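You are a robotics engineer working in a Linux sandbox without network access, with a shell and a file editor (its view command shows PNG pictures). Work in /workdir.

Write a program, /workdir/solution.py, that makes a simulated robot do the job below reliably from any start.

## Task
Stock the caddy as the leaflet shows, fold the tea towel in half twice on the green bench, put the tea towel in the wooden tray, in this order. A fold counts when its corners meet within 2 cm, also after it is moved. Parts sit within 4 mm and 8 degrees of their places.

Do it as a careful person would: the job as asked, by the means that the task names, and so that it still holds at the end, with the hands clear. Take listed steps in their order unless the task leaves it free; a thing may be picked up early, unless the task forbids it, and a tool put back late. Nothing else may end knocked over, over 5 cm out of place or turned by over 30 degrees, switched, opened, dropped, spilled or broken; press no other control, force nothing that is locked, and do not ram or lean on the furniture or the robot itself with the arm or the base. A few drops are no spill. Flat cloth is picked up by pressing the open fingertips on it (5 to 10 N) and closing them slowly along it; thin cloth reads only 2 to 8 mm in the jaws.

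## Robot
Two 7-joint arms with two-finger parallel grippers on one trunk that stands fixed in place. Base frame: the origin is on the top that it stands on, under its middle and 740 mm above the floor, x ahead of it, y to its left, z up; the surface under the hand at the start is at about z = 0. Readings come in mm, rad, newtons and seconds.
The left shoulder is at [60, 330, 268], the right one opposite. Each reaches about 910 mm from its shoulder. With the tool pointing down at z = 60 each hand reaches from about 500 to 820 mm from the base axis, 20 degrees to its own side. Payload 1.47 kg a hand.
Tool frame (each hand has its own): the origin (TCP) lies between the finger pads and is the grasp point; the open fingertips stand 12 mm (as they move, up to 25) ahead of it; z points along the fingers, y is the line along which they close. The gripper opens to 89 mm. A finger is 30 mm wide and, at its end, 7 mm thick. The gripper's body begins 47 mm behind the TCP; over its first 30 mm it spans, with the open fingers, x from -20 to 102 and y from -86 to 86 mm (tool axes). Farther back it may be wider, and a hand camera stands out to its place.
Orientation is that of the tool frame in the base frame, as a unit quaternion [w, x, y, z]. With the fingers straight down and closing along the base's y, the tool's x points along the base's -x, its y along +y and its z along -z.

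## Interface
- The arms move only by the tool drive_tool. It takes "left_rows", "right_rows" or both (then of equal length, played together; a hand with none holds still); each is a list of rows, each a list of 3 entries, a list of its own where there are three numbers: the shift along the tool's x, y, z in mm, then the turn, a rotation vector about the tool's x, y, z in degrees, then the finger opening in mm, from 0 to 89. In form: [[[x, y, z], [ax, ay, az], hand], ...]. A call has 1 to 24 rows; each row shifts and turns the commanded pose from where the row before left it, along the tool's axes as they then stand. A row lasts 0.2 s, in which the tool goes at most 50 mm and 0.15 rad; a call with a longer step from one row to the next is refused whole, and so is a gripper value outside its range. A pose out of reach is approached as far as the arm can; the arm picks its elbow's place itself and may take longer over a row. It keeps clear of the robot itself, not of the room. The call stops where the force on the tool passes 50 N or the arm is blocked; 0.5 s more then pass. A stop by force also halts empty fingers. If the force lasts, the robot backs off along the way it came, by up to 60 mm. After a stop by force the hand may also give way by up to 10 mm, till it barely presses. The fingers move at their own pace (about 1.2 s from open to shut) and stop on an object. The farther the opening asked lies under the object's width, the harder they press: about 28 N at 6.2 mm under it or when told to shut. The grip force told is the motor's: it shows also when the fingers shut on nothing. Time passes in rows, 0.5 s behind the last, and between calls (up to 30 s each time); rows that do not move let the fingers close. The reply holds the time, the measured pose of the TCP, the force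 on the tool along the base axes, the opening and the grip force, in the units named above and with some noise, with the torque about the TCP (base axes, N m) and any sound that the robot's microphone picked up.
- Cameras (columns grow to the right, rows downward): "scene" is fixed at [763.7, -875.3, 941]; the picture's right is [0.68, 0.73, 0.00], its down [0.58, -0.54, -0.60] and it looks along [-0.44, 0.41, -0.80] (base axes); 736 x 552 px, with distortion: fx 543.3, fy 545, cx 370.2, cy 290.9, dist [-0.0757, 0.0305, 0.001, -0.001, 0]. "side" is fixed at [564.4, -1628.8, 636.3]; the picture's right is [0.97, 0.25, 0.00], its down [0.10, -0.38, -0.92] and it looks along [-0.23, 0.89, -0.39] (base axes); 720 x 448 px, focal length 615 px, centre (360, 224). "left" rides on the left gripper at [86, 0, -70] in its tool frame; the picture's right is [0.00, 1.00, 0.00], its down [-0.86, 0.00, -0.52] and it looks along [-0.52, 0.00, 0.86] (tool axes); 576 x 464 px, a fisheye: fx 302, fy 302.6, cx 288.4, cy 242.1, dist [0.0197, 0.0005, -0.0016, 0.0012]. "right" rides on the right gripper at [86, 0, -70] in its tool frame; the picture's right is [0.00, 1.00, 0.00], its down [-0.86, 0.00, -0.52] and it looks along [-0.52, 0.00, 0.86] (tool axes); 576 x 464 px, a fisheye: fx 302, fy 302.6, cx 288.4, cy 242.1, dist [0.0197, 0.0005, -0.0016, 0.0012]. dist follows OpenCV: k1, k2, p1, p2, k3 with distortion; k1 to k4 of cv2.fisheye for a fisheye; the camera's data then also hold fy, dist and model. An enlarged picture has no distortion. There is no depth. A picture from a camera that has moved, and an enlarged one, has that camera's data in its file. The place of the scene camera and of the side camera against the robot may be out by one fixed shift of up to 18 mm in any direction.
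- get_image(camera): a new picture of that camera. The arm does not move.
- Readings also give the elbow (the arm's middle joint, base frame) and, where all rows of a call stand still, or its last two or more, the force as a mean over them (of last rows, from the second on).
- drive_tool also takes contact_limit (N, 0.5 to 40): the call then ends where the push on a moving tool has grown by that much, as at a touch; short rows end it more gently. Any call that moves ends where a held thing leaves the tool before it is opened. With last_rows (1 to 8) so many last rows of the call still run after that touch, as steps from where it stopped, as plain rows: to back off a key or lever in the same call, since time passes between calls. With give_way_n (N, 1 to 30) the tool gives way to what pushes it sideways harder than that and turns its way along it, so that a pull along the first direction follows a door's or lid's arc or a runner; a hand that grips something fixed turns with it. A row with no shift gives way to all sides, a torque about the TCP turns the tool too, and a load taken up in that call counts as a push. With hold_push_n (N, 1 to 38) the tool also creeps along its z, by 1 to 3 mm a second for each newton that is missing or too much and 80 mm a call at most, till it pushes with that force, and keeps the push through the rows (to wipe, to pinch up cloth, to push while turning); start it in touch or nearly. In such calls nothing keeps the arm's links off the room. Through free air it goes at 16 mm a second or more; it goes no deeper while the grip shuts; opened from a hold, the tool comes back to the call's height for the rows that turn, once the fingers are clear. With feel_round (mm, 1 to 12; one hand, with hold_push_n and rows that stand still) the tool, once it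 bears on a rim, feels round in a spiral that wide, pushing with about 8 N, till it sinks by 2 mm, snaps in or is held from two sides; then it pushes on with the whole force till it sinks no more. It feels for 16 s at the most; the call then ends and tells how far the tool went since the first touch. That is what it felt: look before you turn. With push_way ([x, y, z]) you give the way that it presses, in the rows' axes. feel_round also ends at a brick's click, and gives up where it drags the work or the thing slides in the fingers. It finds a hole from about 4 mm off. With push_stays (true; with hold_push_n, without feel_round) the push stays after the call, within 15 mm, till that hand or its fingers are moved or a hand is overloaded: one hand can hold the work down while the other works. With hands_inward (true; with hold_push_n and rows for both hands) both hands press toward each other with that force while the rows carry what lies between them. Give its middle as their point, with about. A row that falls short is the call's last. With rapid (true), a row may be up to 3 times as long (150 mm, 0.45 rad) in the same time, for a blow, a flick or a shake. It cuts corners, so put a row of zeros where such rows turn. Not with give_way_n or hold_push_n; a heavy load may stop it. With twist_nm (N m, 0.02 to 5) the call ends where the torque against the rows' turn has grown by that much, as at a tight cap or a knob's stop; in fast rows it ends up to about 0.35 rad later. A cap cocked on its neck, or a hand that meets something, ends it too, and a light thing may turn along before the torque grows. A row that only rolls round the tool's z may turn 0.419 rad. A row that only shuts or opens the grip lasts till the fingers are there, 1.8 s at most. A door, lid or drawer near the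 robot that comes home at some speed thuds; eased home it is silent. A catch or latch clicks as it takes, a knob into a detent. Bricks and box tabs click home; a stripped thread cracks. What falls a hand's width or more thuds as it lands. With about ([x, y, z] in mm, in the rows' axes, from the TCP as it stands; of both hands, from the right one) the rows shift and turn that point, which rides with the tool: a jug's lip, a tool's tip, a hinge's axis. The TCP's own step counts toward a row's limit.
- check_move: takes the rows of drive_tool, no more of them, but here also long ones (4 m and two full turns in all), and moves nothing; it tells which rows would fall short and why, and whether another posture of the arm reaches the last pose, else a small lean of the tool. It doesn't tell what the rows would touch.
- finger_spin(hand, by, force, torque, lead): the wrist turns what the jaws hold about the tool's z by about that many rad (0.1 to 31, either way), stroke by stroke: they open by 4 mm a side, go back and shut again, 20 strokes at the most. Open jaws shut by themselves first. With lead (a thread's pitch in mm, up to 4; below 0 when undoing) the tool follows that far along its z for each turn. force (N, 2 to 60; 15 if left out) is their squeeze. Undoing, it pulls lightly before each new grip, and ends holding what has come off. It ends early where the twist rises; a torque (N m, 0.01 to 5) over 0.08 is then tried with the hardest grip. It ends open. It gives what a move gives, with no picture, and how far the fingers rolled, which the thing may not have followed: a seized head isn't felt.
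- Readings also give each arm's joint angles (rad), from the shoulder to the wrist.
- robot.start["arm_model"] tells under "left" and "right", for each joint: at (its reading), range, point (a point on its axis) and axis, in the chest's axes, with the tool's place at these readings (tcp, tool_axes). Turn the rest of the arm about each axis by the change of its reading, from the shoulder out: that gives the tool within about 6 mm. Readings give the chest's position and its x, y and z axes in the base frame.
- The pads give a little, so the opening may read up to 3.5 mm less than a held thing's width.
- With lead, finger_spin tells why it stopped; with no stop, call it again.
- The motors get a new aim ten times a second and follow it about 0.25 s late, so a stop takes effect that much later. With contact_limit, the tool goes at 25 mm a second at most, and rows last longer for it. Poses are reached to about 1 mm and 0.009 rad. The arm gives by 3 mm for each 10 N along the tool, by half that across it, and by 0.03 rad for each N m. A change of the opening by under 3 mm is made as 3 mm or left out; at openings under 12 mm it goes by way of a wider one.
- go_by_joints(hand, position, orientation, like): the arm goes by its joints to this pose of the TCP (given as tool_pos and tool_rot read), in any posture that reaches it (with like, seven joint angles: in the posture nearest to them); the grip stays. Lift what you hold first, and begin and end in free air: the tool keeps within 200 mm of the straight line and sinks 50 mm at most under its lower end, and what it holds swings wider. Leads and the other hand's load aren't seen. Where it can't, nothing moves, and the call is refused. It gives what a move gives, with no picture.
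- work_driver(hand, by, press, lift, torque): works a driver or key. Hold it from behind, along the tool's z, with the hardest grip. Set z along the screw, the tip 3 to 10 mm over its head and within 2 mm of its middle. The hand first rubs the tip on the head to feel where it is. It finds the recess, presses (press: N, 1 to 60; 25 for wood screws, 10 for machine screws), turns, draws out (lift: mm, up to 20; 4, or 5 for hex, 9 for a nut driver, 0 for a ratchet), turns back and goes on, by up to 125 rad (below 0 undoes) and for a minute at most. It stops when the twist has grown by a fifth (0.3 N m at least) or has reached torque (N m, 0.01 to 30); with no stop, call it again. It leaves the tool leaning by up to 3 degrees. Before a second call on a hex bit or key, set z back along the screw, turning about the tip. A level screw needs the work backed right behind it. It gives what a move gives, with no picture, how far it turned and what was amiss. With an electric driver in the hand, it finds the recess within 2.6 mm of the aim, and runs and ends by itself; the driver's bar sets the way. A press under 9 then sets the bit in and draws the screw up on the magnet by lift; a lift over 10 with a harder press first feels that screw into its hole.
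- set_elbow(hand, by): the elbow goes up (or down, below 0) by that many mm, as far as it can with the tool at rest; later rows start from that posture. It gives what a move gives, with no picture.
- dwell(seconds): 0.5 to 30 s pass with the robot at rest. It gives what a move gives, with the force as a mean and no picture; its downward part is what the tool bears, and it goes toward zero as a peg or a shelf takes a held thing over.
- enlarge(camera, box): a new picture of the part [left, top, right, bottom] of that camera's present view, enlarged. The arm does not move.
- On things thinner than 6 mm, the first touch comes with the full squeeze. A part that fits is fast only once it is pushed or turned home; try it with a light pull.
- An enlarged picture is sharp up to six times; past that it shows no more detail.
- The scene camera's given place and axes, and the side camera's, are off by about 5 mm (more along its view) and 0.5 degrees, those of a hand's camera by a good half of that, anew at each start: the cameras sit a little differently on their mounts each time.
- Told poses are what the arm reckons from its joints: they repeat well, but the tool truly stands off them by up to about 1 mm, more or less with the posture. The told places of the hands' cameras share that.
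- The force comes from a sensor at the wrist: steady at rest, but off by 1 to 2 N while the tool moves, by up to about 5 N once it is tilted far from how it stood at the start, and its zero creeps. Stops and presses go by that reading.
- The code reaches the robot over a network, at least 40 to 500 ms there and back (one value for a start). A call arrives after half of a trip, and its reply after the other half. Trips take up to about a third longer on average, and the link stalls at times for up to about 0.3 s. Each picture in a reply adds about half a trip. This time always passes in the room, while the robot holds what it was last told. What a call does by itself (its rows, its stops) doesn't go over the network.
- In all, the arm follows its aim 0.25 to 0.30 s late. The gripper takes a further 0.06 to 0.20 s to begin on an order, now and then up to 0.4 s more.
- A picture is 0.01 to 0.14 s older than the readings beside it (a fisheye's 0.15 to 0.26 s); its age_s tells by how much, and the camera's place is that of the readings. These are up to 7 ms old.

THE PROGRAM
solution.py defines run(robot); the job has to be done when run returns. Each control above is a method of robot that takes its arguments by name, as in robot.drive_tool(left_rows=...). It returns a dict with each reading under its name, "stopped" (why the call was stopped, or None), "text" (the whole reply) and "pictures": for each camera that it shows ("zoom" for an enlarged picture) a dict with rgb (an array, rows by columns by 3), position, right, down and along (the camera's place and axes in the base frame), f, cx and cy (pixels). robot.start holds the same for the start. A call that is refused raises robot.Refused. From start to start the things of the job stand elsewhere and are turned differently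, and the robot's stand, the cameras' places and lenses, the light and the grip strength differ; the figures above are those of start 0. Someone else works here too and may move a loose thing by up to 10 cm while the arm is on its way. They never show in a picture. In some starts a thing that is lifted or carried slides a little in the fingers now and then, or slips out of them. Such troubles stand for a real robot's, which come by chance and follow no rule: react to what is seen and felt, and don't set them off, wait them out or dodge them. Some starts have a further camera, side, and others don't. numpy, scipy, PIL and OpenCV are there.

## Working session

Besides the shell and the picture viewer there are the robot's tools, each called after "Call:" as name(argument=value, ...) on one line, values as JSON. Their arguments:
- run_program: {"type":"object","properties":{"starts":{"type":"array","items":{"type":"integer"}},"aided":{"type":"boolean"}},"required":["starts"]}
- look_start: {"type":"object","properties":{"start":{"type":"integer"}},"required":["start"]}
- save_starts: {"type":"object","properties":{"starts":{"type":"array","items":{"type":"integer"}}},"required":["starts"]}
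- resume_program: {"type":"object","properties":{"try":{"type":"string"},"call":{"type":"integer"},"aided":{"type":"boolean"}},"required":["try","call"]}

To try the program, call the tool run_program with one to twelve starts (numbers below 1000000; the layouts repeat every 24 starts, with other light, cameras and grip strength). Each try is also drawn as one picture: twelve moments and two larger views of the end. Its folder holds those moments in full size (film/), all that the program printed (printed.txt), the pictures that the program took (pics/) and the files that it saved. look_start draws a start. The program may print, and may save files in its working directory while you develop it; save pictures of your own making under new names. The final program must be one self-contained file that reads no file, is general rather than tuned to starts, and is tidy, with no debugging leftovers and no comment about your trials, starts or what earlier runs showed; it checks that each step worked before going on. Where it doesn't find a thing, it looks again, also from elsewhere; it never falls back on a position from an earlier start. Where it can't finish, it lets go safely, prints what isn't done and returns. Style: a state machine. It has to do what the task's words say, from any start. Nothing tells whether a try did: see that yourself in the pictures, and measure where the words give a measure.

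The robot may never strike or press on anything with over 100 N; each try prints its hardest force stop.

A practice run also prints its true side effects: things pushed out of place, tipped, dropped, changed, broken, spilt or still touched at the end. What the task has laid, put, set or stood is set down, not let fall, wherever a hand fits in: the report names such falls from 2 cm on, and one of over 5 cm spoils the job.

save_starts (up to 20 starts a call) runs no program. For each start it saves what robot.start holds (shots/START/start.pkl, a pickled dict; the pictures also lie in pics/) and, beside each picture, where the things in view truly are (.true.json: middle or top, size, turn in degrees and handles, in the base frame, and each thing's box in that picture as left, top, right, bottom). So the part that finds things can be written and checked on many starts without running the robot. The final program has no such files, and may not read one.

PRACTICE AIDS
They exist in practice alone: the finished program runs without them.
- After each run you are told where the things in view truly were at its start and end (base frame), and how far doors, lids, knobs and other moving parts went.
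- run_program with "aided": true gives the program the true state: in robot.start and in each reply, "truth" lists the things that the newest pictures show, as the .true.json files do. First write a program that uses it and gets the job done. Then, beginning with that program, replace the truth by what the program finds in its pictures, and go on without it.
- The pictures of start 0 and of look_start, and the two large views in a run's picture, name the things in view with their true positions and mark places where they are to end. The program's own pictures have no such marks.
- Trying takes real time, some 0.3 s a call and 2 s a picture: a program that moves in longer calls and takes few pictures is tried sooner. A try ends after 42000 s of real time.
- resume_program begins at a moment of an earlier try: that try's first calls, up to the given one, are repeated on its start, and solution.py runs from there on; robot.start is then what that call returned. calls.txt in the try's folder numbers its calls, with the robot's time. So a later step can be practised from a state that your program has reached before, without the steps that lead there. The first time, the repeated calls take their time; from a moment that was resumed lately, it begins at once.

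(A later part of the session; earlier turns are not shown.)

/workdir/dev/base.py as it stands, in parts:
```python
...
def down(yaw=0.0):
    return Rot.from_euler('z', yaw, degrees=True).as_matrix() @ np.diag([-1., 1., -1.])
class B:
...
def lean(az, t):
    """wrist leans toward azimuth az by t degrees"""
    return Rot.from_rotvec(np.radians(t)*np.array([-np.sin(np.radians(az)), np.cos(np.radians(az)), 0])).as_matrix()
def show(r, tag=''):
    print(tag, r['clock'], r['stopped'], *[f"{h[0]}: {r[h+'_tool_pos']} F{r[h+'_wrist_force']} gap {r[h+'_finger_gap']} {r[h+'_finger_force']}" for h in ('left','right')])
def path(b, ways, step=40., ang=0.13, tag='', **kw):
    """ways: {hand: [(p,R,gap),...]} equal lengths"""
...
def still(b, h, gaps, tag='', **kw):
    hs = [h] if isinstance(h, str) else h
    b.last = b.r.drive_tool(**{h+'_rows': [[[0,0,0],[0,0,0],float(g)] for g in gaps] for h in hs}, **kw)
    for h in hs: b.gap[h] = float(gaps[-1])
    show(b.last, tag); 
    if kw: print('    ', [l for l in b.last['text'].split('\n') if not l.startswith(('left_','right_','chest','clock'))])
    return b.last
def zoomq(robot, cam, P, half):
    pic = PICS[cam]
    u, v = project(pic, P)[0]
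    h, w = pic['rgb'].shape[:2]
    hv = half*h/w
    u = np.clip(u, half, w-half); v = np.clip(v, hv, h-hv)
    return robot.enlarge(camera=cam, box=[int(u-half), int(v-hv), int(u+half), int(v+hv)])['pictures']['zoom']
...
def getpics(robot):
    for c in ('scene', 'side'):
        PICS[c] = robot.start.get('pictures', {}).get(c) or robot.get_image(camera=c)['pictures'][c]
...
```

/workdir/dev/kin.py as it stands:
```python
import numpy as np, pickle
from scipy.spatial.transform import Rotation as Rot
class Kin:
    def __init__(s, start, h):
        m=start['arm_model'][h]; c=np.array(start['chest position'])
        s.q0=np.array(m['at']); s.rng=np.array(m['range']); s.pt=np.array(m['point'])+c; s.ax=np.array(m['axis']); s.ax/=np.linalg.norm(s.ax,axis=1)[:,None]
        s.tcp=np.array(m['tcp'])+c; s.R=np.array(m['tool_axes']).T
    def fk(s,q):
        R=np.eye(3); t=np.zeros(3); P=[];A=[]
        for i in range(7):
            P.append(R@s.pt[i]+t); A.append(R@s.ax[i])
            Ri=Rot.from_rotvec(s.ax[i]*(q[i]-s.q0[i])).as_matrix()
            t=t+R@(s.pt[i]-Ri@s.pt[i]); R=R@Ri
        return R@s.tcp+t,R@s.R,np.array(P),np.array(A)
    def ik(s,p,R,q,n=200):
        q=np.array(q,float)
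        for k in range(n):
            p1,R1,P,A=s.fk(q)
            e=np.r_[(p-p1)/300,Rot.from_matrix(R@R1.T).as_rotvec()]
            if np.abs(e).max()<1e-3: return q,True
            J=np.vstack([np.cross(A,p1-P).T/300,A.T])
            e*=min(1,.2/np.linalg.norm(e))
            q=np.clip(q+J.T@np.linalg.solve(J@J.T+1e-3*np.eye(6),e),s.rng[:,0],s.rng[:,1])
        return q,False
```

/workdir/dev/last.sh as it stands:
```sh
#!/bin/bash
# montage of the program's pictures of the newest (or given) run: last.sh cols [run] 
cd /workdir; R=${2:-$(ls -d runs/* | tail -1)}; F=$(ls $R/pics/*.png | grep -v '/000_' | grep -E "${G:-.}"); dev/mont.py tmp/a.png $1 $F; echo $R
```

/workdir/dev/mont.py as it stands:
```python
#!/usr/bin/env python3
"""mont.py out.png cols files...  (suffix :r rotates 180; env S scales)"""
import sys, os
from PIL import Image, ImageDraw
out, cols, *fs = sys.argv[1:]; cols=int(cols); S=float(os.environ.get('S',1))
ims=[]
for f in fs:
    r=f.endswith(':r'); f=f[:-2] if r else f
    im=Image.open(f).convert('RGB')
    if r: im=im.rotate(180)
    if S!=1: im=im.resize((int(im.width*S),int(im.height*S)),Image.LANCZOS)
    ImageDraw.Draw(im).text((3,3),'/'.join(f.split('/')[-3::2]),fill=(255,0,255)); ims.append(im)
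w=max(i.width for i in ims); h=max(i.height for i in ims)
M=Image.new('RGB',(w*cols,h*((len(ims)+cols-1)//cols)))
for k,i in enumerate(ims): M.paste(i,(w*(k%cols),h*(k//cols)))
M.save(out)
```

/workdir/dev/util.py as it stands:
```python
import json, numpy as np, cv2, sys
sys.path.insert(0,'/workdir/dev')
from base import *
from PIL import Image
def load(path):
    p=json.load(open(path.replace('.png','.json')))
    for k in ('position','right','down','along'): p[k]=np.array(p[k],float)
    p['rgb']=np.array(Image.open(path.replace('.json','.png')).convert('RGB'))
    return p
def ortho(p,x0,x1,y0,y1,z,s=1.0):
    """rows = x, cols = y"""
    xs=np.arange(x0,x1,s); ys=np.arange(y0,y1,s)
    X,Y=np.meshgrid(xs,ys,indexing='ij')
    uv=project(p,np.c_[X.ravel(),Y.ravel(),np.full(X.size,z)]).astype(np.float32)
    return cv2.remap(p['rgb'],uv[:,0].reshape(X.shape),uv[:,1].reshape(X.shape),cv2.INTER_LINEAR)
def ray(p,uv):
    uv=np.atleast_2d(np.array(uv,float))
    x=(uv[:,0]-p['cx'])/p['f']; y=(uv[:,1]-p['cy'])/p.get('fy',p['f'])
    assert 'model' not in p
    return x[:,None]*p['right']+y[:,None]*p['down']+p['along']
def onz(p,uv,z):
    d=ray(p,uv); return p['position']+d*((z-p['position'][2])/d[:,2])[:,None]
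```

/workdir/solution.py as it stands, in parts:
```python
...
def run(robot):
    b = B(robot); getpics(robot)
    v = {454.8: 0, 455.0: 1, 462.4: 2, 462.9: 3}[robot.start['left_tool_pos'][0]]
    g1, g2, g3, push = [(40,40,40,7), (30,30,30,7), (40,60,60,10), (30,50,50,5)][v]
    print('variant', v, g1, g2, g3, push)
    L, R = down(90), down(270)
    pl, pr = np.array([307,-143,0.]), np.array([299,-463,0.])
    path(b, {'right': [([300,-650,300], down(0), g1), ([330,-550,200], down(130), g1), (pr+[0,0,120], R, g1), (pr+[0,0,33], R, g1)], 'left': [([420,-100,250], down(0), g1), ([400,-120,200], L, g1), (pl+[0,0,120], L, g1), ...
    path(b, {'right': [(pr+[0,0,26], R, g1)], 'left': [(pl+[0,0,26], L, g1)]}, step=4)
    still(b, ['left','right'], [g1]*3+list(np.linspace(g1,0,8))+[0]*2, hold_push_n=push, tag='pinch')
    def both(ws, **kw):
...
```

```bash
cd /workdir; for r in $(ls -d runs/* | tail -4); do echo $r; grep -E '^(##|variant|pinch)' $r/printed.txt | cut -c1-200; done
```

```text
runs/006_start2
variant 0 40 40 40 7
pinch 16.8 None l: [308.2, -144.1, 26.5] F[0.6, -1.3, 6.4] gap 2.5 27.5 r: [300.6, -463.7, 26.2] F[0.6, 1.2, 5.2] gap 2.5 27.7
## fold1 [[312, -116, 1], [303, -124, 1], [293, -484, 2], [298, -478, 1]] d01 12 d23 8 max 368 [367.0, -307.0, 3.0] 18.0 0.54
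pinch 39.0 None l: [500.0, 98.6, 280.3] F[-0.1, -0.3, -0.8] gap 30.0 0.0 r: [373.7, -300.9, 26.9] F[0.2, -0.6, 7.4] gap 2.0 26.4
## fold2 [[447, -236, 1], [306, -294, 1], [289, -312, 1], [381, -333, 1]] d01 152 d23 94 max 175 [389.0, -369.0, 8.0] 36.0 0.33
pinch 59.8 None l: [500.0, 98.6, 280.3] F[0.2, -0.5, -0.9] gap 30.0 0.0 r: [373.1, -436.0, 28.5] F[0.4, -0.1, 7.3] gap 8.0 25.4
## tray [[257, -29, 6], [256, -62, 8], [254, -62, 6], [313, -54, 6]] d01 33 d23 60 max 61 [309.0, 7.0, 22.0] 65.0 0.26
runs/006_start3
variant 1 30 30 30 7
pinch 21.8 None l: [308.2, -145.9, 26.1] F[-0.5, -0.2, 7.1] gap 0.0 20.4 r: [301.0, -463.6, 26.2] F[1.5, 2.5, 7.0] gap 2.0 24.6
## fold1 [[453, -197, 1], [174, -201, 1], [302, -539, 1], [302, -509, 4]] d01 279 d23 30 max 374 [322.0, -351.0, 7.0] 41.0 0.67
pinch 45.2 None l: [500.2, 99.1, 280.4] F[-0.1, 0.0, -0.4] gap 29.6 0.1 r: [379.4, -362.0, 27.7] F[0.3, -0.6, 7.5] gap 2.0 24.5
## fold2 [[425, -451, 11], [319, -227, 1], [341, -504, 1], [378, -365, 1]] d01 248 d23 144 max 278 [347.0, -401.0, 12.0] 64.0 0.46
pinch 92.9 None l: [500.2, 99.1, 280.4] F[0.1, 0.0, -0.8] gap 29.6 0.0 r: [378.0, -534.0, 26.9] F[-0.1, -0.9, 5.9] gap 24.0 18.9
## tray [[425, -451, 11], [319, -227, 1], [341, -504, 1], [379, -364, 1]] d01 248 d23 145 max 278 [347.0, -401.0, 12.0] 63.0 0.46
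runs/006_start4
variant 2 40 60 60 10
pinch 17.4 None l: [309.0, -145.9, 26.3] F[-0.1, 0.4, 9.8] gap 2.5 28.1 r: [300.2, -463.7, 26.0] F[-0.5, -0.3, 7.9] gap 2.5 27.9
## fold1 [[310, -117, 1], [303, -122, 1], [293, -484, 2], [300, -479, 1]] d01 9 d23 9 max 367 [367.0, -307.0, 3.0] 18.0 0.54
pinch 40.2 None l: [499.3, 99.6, 280.4] F[-0.1, 0.0, -0.4] gap 30.0 0.0 r: [374.4, -300.3, 26.9] F[0.0, -2.6, 10.0] gap 9.5 24.5
## fold2 [[357, -261, 1], [329, -285, 1], [289, -317, 1], [336, -290, 1]] d01 37 d23 54 max 88 [376.0, -382.0, 9.0] 33.0 0.3
pinch 62.3 None l: [499.3, 99.6, 280.4] F[-0.1, 0.0, -0.6] gap 30.0 0.0 r: [374.5, -420.4, 28.7] F[0.3, -0.1, 10.5] gap 12.0 23.5
## tray [[237, -24, 9], [268, -43, 8], [265, -60, 6], [246, -22, 7]] d01 36 d23 42 max 46 [339.0, 14.0, 18.0] 52.0 0.22
runs/006_start5
variant 3 30 50 50 5
pinch 26.0 None l: [307.4, -144.1, 25.8] F[-0.8, -0.3, 5.0] gap 0.0 22.6 r: [299.8, -463.0, 26.5] F[-0.5, 0.9, 4.8] gap 0.8 0.4
## fold1 [[449, -125, 1], [179, -116, 1], [163, -479, 1], [439, -483, 1]] d01 270 d23 276 max 455 [303.0, -305.0, 1.0] 7.0 1.0
pinch 49.8 None l: [499.8, 99.5, 279.6] F[0.5, -0.1, 0.1] gap 29.9 0.1 r: [378.9, -300.3, 26.3] F[-0.4, 1.5, 5.1] gap 2.3 18.1
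## fold2 [[463, -347, 1], [348, -255, 28], [245, -339, 1], [438, -319, 1]] d01 150 d23 194 max 218 [351.0, -360.0, 18.0] 49.0 0.28
pinch 76.8 None l: [499.8, 99.5, 279.6] F[0.3, -0.1, 0.2] gap 29.9 0.1 r: [378.6, -450.9, 29.2] F[0.1, 1.1, 5.4] gap 7.5 3.4
## tray [[280, 89, 8], [186, -85, 33], [318, -130, 32], [288, 48, 7]] d01 199 d23 182 max 224 [302.0, -18.0, 24.0] 61.0 0.27
```

```bash
cd /workdir
R=runs/006_start4/pics; ls $R | grep png | tr '\n' ' '; S=0.7 G='zoom' dev/last.sh 3 runs/006_start4
```

```text
000_left.png 000_right.png 000_scene.png 000_side.png 009_zoom.png 012_zoom.png 016_zoom.png 017_scene.png 018_right.png 023_zoom.png 025_zoom.png 028_zoom.png 031_scene.png 032_right.png 033_zoom.png 038_zoom.png 040_zoom.png 045_zoom.png 048_scene.png 049_zoom.png runs/006_start4
```

View /workdir/tmp/a.png

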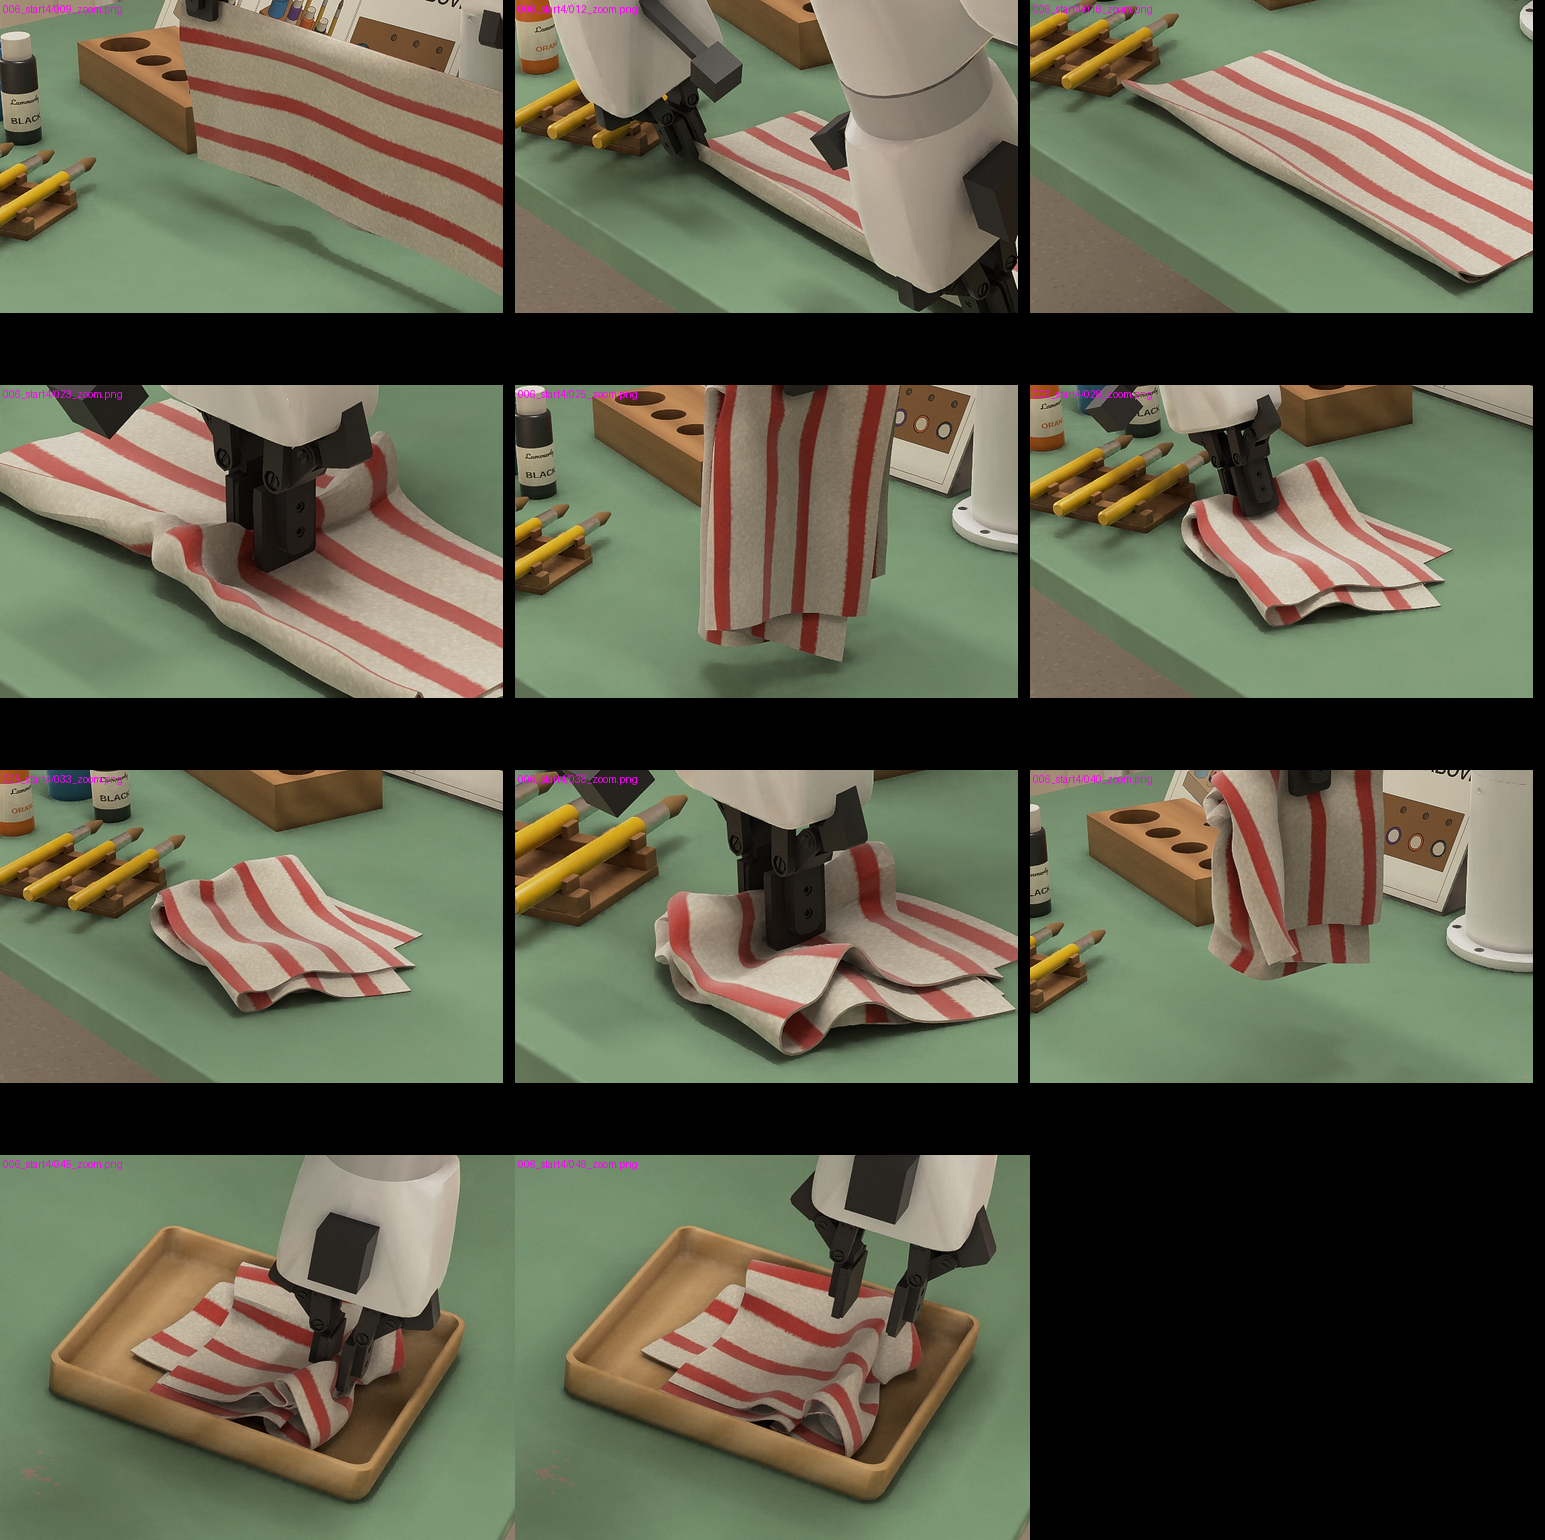

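```bash
cd /workdir
cat dev/base.py > solution.py; cat >> solution.py <<'EOF'
def pair(c, a, half, z, spread, gap, fwd=0):
    """hands back to back on a line at angle a through c; left at +"""
    d = np.array([np.cos(np.radians(a)), np.sin(np.radians(a)), 0]); c = np.array([c[0], c[1], z])
    F = lean(a+90, fwd)
    return {'left': (c+half*d, F@lean(a, spread)@down(a+180), gap), 'right': (c-half*d, F@lean(a+180, spread)@down(a), gap)}
def go(b, ps, **kw):
    r = path(b, {h: [p[h] for p in ps] for h in ('left','right')}, **kw)
    print('    want', ps[-1]['left'][0].round(), ps[-1]['right'][0].round(), 'el', r['left_elbow'], r['right_elbow'], r['left_joint angles'], r['right_joint angles'])
    return r
def run(robot):
    b = B(robot); getpics(robot)
    path(b, {'right': [([300,-650,300], down(0), 60), ([350,-500,200], down(30), 60), ([320,-420,150], down(30), 60)], 'left': [([450,-50,250], down(70), 60), ([450,-100,200], down(140), 60), ([440,-180,150], down(210), 60)]})
    go(b, [pair((335,-292), 30, 80, 60, 5, 60)])
    go(b, [pair((335,-292), 30, 60, 45, 5, 60)], step=10)
    robot.get_image(camera='scene'); robot.get_image(camera='side')
    go(b, [pair((335,-292), 30, 54, 45, 5, 60)], step=10)
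    go(b, [pair((335,-292), 30, 60, 45, 0, 60)], step=10)
    go(b, [pair((335,-292), 30, 60, 45, 5, 0)], step=10)
    go(b, [pair((350,-280), 30, 60, 130, 5, 0), pair((400,-250), 45, 60, 230, 5, 0)], step=20)
    go(b, [pair((460,-230), 90, 60, 230, 5, 0)], step=20)
    robot.get_image(camera='side')
    go(b, [pair((300,-230), 90, 60, 45, 5, 0, 20)], step=20)
    robot.get_image(camera='side')
    go(b, [pair((420,-230), 90, 60, 210, 5, 0)], step=20)
    go(b, [pair((410,10), 90, 60, 210, 5, 0)], step=20)
    robot.get_image(camera='side')
    go(b, [pair((270,10), 90, 55, 70, 5, 0)], step=20)
    robot.get_image(camera='side')
EOF
```

```text
(no output)
```

Call:
run_program(starts=[14])

```text
start 14: the program ran to its end; ended at 33 s after 19 calls; force stops 0; side effects: none; picture: runs/007_start14/film.png
truly, at the start (base frame, mm): paint caddy middle [169.0, -638.0, 23.0], turned 72.0 degrees; rinsing beaker middle [205.0, -842.0, 35.0], turned 52.0 degrees; purple paint bottle middle [400.0, -802.0, 50.0], turned 161.0 degrees; orange paint bottle middle [447.0, -728.0, 50.0], turned -178.0 degrees; black paint bottle middle [311.0, -707.0, 50.0], turned 155.0 degrees; stubby brush middle [382.0, -618.0, 22.0], turned 68.0 degrees; stubby brush middle [398.0, -579.0, 22.0], turned 68.0 degrees; stubby brush middle [414.0, -540.0, 22.0], turned 68.0 degrees; tea towel middle [300.0, -306.0, 1.0], its own corners [[449.0, -121.0, 1.0], [166.0, -119.0, 1.0], [157.0, -482.0, 1.0], [441.0, -484.0, 1.0]], 100% lying open; green bench top [170.0, -280.0, 0.0], turned 90.0 degrees; towel tray top [320.0, 10.0, 5.0], turned 90.0 degrees; leaflet middle [-52.0, -625.0, 133.0], turned 90.0 degrees; wooden tray middle [320.0, 10.0, 15.0],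 turned 90.0 degrees
truly, at the end (base frame, mm): paint caddy middle [169.0, -638.0, 23.0], turned 72.0 degrees; rinsing beaker middle [205.0, -842.0, 35.0], turned 52.0 degrees; purple paint bottle middle [400.0, -802.0, 50.0], turned 161.0 degrees; orange paint bottle middle [447.0, -728.0, 50.0], turned -178.0 degrees; black paint bottle middle [311.0, -707.0, 50.0], turned 155.0 degrees; stubby brush middle [382.0, -618.0, 22.0], turned 68.0 degrees; stubby brush middle [398.0, -579.0, 22.0], turned 68.0 degrees; stubby brush middle [414.0, -540.0, 22.0], turned 68.0 degrees; tea towel middle [300.0, -306.0, 1.0], its own corners [[449.0, -121.0, 1.0], [166.0, -119.0, 1.0], [157.0, -482.0, 1.0], [441.0, -484.0, 1.0]], 100% lying open; green bench top [170.0, -280.0, 0.0], turned 90.0 degrees; towel tray top [320.0, 10.0, 5.0], turned 90.0 degrees; wooden tray middle [320.0, 10.0, 15.0], turned 90.0 degrees
82.6, -321.7, 45.2] F[-0.3, 0.5, 0.1] gap 59.8 0.0
    want [ 387. -262.   45.] [ 283. -322.   45.] el [166.0, 85.1, 399.0] [-28.9, -424.0, 536.0] [1.208, 0.944, -0.234, 1.178, 0.225, 1.044, 1.478] [0.536, -0.565, -0.733, 3.075, -0.653, 0.613, 3.063]
 14.7 None l: [385.9, -262.5, 45.3] F[0.0, 0.1, 0.0] gap 0.0 17.7 r: [283.4, -322.0, 45.6] F[-0.1, 0.2, -0.5] gap 0.0 16.5
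    want [ 387. -262.   45.] [ 283. -322.   45.] el [175.8, 89.0, 397.9] [-48.2, -411.0, 532.9] [1.159, 0.946, -0.19, 1.164, 0.276, 1.059, 1.431] [0.4, -0.599, -0.661, 3.14, -0.653, 0.517, 3.009]
 17.5 None l: [442.1, -206.8, 229.2] F[-0.1, -0.1, -0.2] gap 0.0 20.8 r: [357.5, -293.0, 229.3] F[0.0, 0.3, -0.1] gap 0.0 19.5
    want [ 442. -208.  230.] [ 358. -292.  230.] el [180.9, 134.1, 457.0] [-62.9, -428.0, 521.0] [1.075, 0.712, -0.269, 1.049, 0.264, 1.396, 1.611] [0.543, -0.717, -0.394, 2.623, -0.227, 1.131, 2.681]
 19.6 None l: [460.3, -170.4, 229.7] F[-0.1, -0.1, 0.4] gap 0.0 21.4 r: [460.6, -289.6, 230.8] F[-0.6, 0.0, 0.0] gap 0.0 19.2
    want [ 460. -170.  230.] [ 460. -290.  230.] el [156.1, 150.2, 484.9] [51.0, -394.1, 558.9] [1.194, 0.593, -0.464, 1.292, 0.332, 1.258, 2.286] [0.852, -0.316, -0.733, 2.278, -0.138, 1.089, 1.772]
 23.7 None l: [300.0, -169.5, 45.6] F[0.1, 0.3, -0.1] gap 0.0 21.1 r: [309.1, -289.7, 56.6] F[-0.1, 0.2, 0.2] gap 0.0 19.0
    want [ 300. -170.   45.] [ 300. -290.   45.] el [42.9, 138.0, 494.9] [-57.9, -482.9, 494.8] [1.824, 0.555, -0.646, 2.108, 0.045, 0.386, 2.803] [0.67, -0.77, -1.119, 3.157, -1.449, 0.469, 2.508]
 26.6 None l: [419.4, -171.2, 209.4] F[0.1, -0.2, 0.3] gap 0.0 20.9 r: [420.9, -290.4, 209.5] F[-0.2, 0.4, -0.2] gap 0.0 19.1
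    want [ 420. -170.  210.] [ 420. -290.  210.] el [130.1, 159.0, 500.9] [48.0, -509.0, 506.0] [1.318, 0.51, -0.501, 1.487, 0.314, 1.15, 2.321] [1.251, -0.723, -1.028, 2.407, -0.559, 1.192, 2.143]
 29.8 None l: [409.0, 70.8, 209.8] F[0.0, 0.2, 0.1] gap 0.0 20.8 r: [409.8, -49.9, 208.8] F[-0.5, 0.3, -0.5] gap 0.0 19.3
    want [410.  70. 210.] [410. -50. 210.] el [87.0, 346.2, 564.0] [114.0, -354.0, 560.2] [1.26, -0.168, -0.63, 2.258, -0.031, 0.962, 2.224] [1.803, -0.202, -1.108, 2.208, -0.141, 0.974, 2.342]
 32.5 None l: [269.7, 65.3, 70.7] F[0.2, 0.0, 0.2] gap 0.0 21.1 r: [269.7, -45.3, 69.9] F[-0.1, -0.1, -0.5] gap 0.0 19.4
    want [270.  65.  70.] [270. -45.  70.] el [82.1, 344.1, 565.1] [106.1, -342.0, 562.0] [1.344, -0.187, -0.492, 2.766, -0.065, 0.478, 2.487] [1.803, -0.183, -0.93, 2.714, -0.206, 0.48, 2.621]
```

```bash
cd /workdir; S=0.8 dev/last.sh 3; head -9 $(ls -d runs/* | tail -1)/printed.txt
```

```text
runs/007_start14
 7.3 None l: [439.8, -180.3, 149.4] F[0.0, -0.1, 0.4] gap 59.8 0.0 r: [321.3, -421.4, 150.8] F[-0.2, 0.1, 0.5] gap 59.8 0.1
 10.0 None l: [404.8, -251.9, 60.1] F[0.1, 0.0, -0.1] gap 59.8 0.0 r: [267.6, -331.8, 59.6] F[0.0, 0.3, -0.2] gap 59.8 0.0
    want [ 404. -252.   60.] [ 266. -332.   60.] el [182.0, 95.0, 403.1] [-110.2, -453.9, 479.1] [1.133, 0.925, -0.199, 1.161, 0.276, 1.084, 1.405] [0.438, -0.892, -0.857, 3.161, -0.855, 0.792, 3.065]
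 11.4 None l: [386.5, -261.9, 45.0] F[0.2, -0.3, -0.2] gap 59.8 0.0 r: [281.4, -321.3, 44.2] F[-0.2, 0.0, 0.0] gap 59.8 0.0
    want [ 387. -262.   45.] [ 283. -322.   45.] el [175.9, 88.9, 398.9] [-51.1, -422.8, 528.1] [1.159, 0.941, -0.19, 1.176, 0.281, 1.051, 1.426] [0.445, -0.625, -0.747, 3.143, -0.744, 0.536, 3.06]
 12.5 None l: [382.5, -265.7, 45.6] F[0.3, -0.2, 0.1] gap 59.8 0.1 r: [288.1, -319.8, 45.4] F[-0.2, 0.0, -0.1] gap 59.8 0.0
    want [ 382. -265.   45.] [ 288. -319.   45.] el [174.0, 87.9, 398.1] [-41.0, -422.1, 532.1] [1.166, 0.944, -0.192, 1.168, 0.278, 1.054, 1.436] [0.476, -0.593, -0.747, 3.121, -0.724, 0.52, 3.065]
 13.4 None l: [387.5, -261.8, 45.4] F[-0.3, 0.1, 0.2] gap 59.8 0.0 r: [282.6, -321.7, 45.2] F[-0.3, 0.5, 0.1] gap 59.8 0.0
    want [ 387. -262.   45.] [ 283. -322.   45.] el [166.0, 85.1, 399.0] [-28.9, -424.0, 536.0] [1.208, 0.944, -0.234, 1.178, 0.225, 1.044, 1.478] [0.536, -0.565, -0.733, 3.075, -0.653, 0.613, 3.063]
```

View /workdir/tmp/a.png

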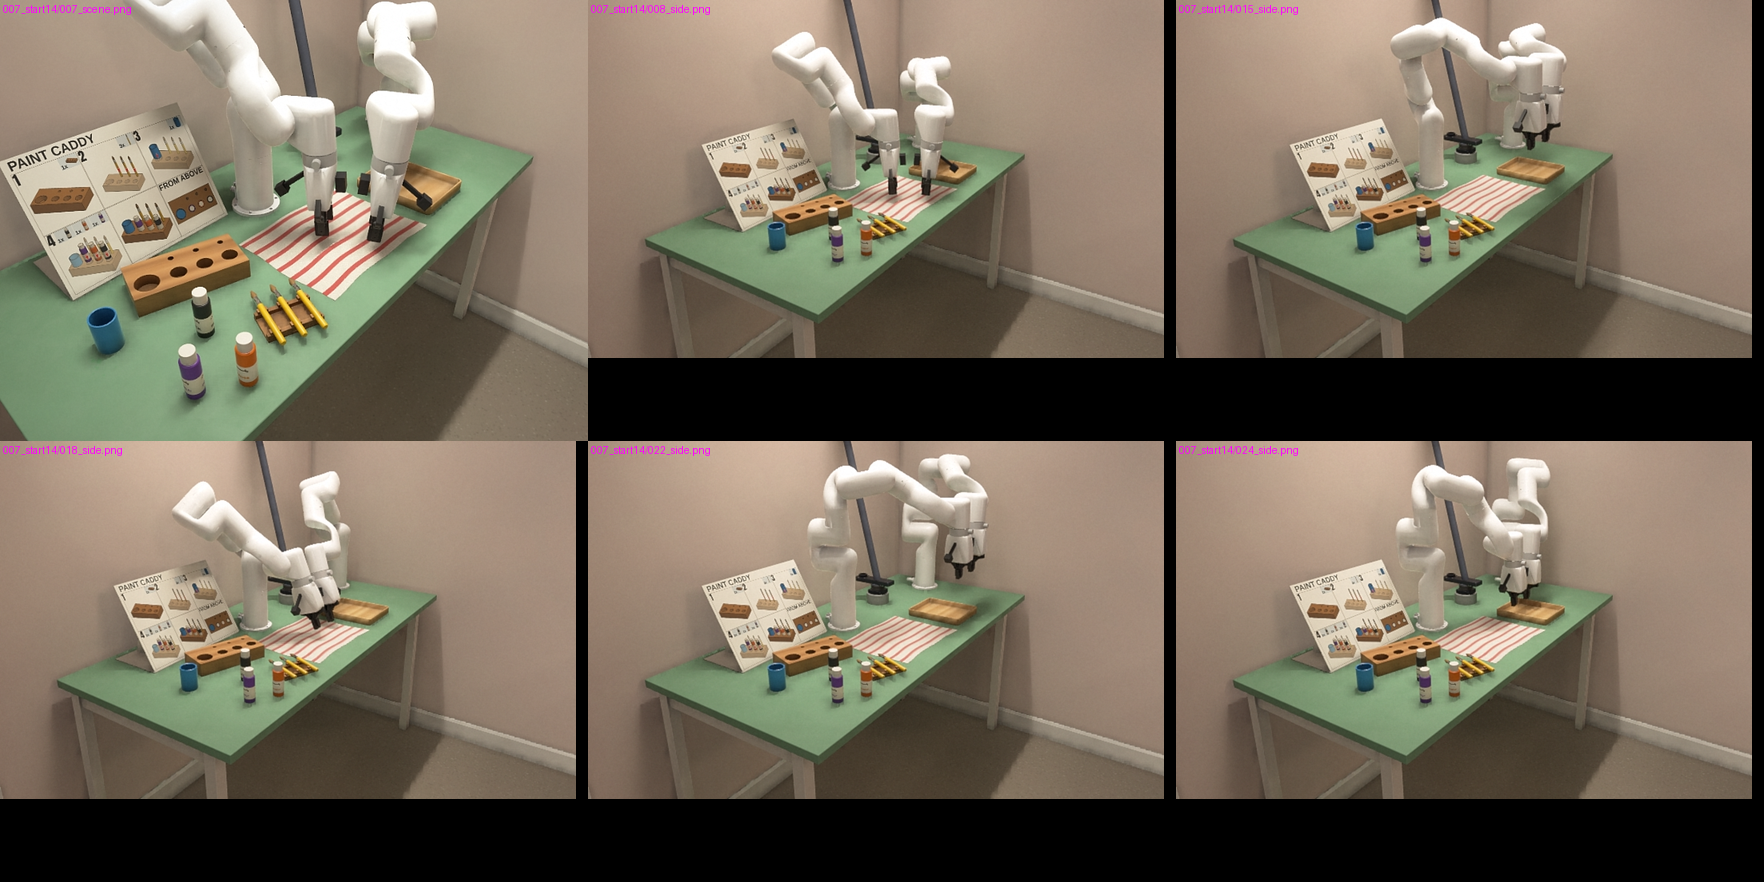

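```bash
cd /workdir
python3 - <<'EOF'
import pickle,re
s=open('/workdir/dev/base.py').read()
s=s.replace("def show(r, tag=''):\n    print(tag,","def log(*a):\n    with open('log.txt','a') as f: print(*a, file=f)\ndef show(r, tag=''):\n    log(tag,")
s=s.replace("    if kw: print('    ',","    if 0: print('    ',")
s+='''
def pair(c, a, half, z, gap, fwd=0, spread=(6,0)):
    d = np.array([np.cos(np.radians(a)), np.sin(np.radians(a)), 0]); c = np.array([c[0], c[1], z])
    F = lean(a+90, fwd)
    return {'left': (c+half*d, F@lean(a, spread[0])@down(a+180), gap), 'right': (c-half*d, F@lean(a+180, spread[1])@down(a), gap)}
def wide(c, a, half, z, gap, fwd=0):
    n = np.array([-np.sin(np.radians(a)), np.cos(np.radians(a)), 0]); c = np.array([c[0], c[1], z])
    F = lean(a, fwd)
    return {'left': (c+half*n, F@down(a+90), gap), 'right': (c-half*n, F@down(a+90), gap)}
def go(b, ps, **kw):
    r = path(b, {h: [p[h] for p in ps] for h in ('left','right')}, **kw)
    log('    want', ps[-1]['left'][0].round(), ps[-1]['right'][0].round(), 'el', r['left_elbow'], r['right_elbow'], r['left_joint angles'], r['right_joint angles'])
    return r
def corners(robot, tag):
    r = robot.get_image(camera='scene')
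    for t in r['truth']['things'] if isinstance(r['truth'], dict) else r['truth']:
        if t['name'] == 'tea towel':
            c = np.array(t['own_corners']); d = np.linalg.norm(c[:,None]-c[None], axis=2)
            log('##', tag, c.astype(int).tolist(), 'd01 %.0f d23 %.0f max %.0f' % (d[0,1], d[2,3], d.max()), t['centre'], t['top_z'], t['lies_open'])
            return c, np.array(t['centre'])
def dirv(a): return np.array([np.cos(np.radians(a)), np.sin(np.radians(a))])
'''
s+='IDS = '+repr({tuple(pickle.load(open(f'/workdir/shots/{k}/start.pkl','rb'))['left_tool_pos']):k for k in range(28)})+'\n'
s+='def start_id(robot):\n    p = np.array(robot.start["left_tool_pos"])\n    return IDS[min(IDS, key=lambda k: np.abs(p-k).sum())]\n'
open('/workdir/dev/base.py','w').write(s)
EOF
cat > dev/exp3.py <<'EOF'
def run(robot):
    b = B(robot); getpics(robot)
    V = {2: ('A',60,10,58,'on',60), 4: ('B',60,10,58,'off',60), 8: ('A',50,10,58,'off',70), 14: ('B',70,10,58,'on',70), 15: ('A',70,14,52,'on',50), 16: ('B',60,14,62,'on',60)}[start_id(robot)]
    lay, g2, push, half, mode, g3 = V
    log('## variant', V)
    g1 = 50; C0 = np.array([303,-303.]); a0 = -1.4; both = ['left','right']
    path(b, {'right': [([300,-650,300], down(0), g1), ([330,-550,200], down(60), g1)], 'left': [([420,-100,250], down(0), g1), ([400,-120,200], down(80), g1)]})
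    go(b, [wide(C0,a0,162,130,g1), wide(C0,a0,162,33,g1)])
    go(b, [wide(C0,a0,162,25,g1)], step=4)
    still(b, both, [g1]*3+list(np.linspace(g1,0,8))+[0]*2, hold_push_n=8, tag='pinch')
    a = 35; C = np.array([340,-290.]); d = dirv(a)
    if lay == 'A':
        go(b, [wide(C0,a0,163,60,0), wide(C0+[-5,0],5,164,180,0), wide(C-88*d,a,164,180,0)], step=18)
        go(b, [wide(C-75*d,a,164,150,0), wide(C-10*d,a,164,92,0,10), wide(C+56*d,a,163,34,0,20)], step=12)
    else:
        go(b, [wide(C0,a0,163,60,0), wide(C0+[-20,0],5,164,180,0), wide([225,-305],18,164,180,0)], step=18)
        go(b, [wide([245,-312],22,164,150,0), wide(C-25*d,33,164,85,0,10), wide(C+56*d,a,163,34,0,20)], step=12)
    still(b, both, [10,20,30])
    go(b, [wide(C+80*d,a,163,90,30,20), wide(C+70*d,a,163,200,g2,0)])
    zoomq(robot,'side',[340,-290,0],120)
    c, m = corners(robot, 'fold1')
    e = (c[0]+c[1]-c[2]-c[3])[:2]; a = np.degrees(np.arctan2(e[1], e[0]))-90; d = dirv(a)
    C = c[:,:2].mean(0); C = C + d*((m[:2]-C)@d)
    log('## C', C, a)
    go(b, [pair(C+[40,0],a+20,120,200,g2), pair(C,a,half,130,g2), pair(C,a,half,40,g2)])
    go(b, [pair(C,a,half,25,g2)], step=5)
    still(b, both, [g2]*3+list(np.linspace(g2,0,9))+[0]*2, hold_push_n=push, tag='## pinch')
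    zoomq(robot,'side',[*C,20],70)
    go(b, [pair(C,a,half,60,0), pair(C+[40,20],a+10,half+2,225,0)], step=18)
    go(b, [pair([490,-190],90,half+2,225,0)], step=20, ang=.08)
    zoomq(robot,'side',[490,-190,110],90)
    go(b, [pair([478,-185],90,half+2,190,0), pair([400,-185],90,half+2,115,0,5), pair([318,-185],90,half+1,38,0,12)], step=12)
    still(b, both, [12,24,36])
    go(b, [pair([305,-185],90,half+1,75,36,12), pair([330,-185],90,half+40,200,g3)])
    zoomq(robot,'side',[400,-185,0],70)
    c, m = corners(robot, 'fold2')
    robot.get_image(camera='right')
    x0 = c[:,0].mean()-178
    C = np.array([x0+(g3/2+14 if mode == 'on' else g3/2-12), m[1]])
    log('## C', C)
    go(b, [pair(C,90,half,130,g3), pair(C,90,half,50,g3)])
    go(b, [pair(C,90,half,28,g3)], step=5)
    still(b, both, [g3]*3+list(np.linspace(g3,0,9))+[0]*2, hold_push_n=push, tag='## pinch')
    zoomq(robot,'side',[*C,20],70)
    go(b, [pair(C+[10,0],90,half,60,0), pair(C+[100,0],90,half+1,190,0), pair(C+[120,0],90,half+1,245,0)], step=18)
    zoomq(robot,'side',[C[0]+120,C[1],130],90)
    go(b, [pair([412,10],90,half+1,245,0)], step=20)
    L = 150 if mode == 'on' else 172
    go(b, [pair([412,10],90,half+1,L+42,0), pair([400,10],90,half+1,L+20,0), pair([410-L+8,10],90,half,44,0,10)], step=12)
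    still(b, both, [12,24,36])
    go(b, [pair([410-L,10],90,half,80,36,10), pair([400,-30],90,half+80,200,36)])
    corners(robot, 'tray')
    zoomq(robot,'side',[320,10,20],70)
    zoomq(robot,'scene',[320,10,20],70)
EOF
cat dev/base.py dev/exp3.py > solution.py
```

```text
(no output)
```

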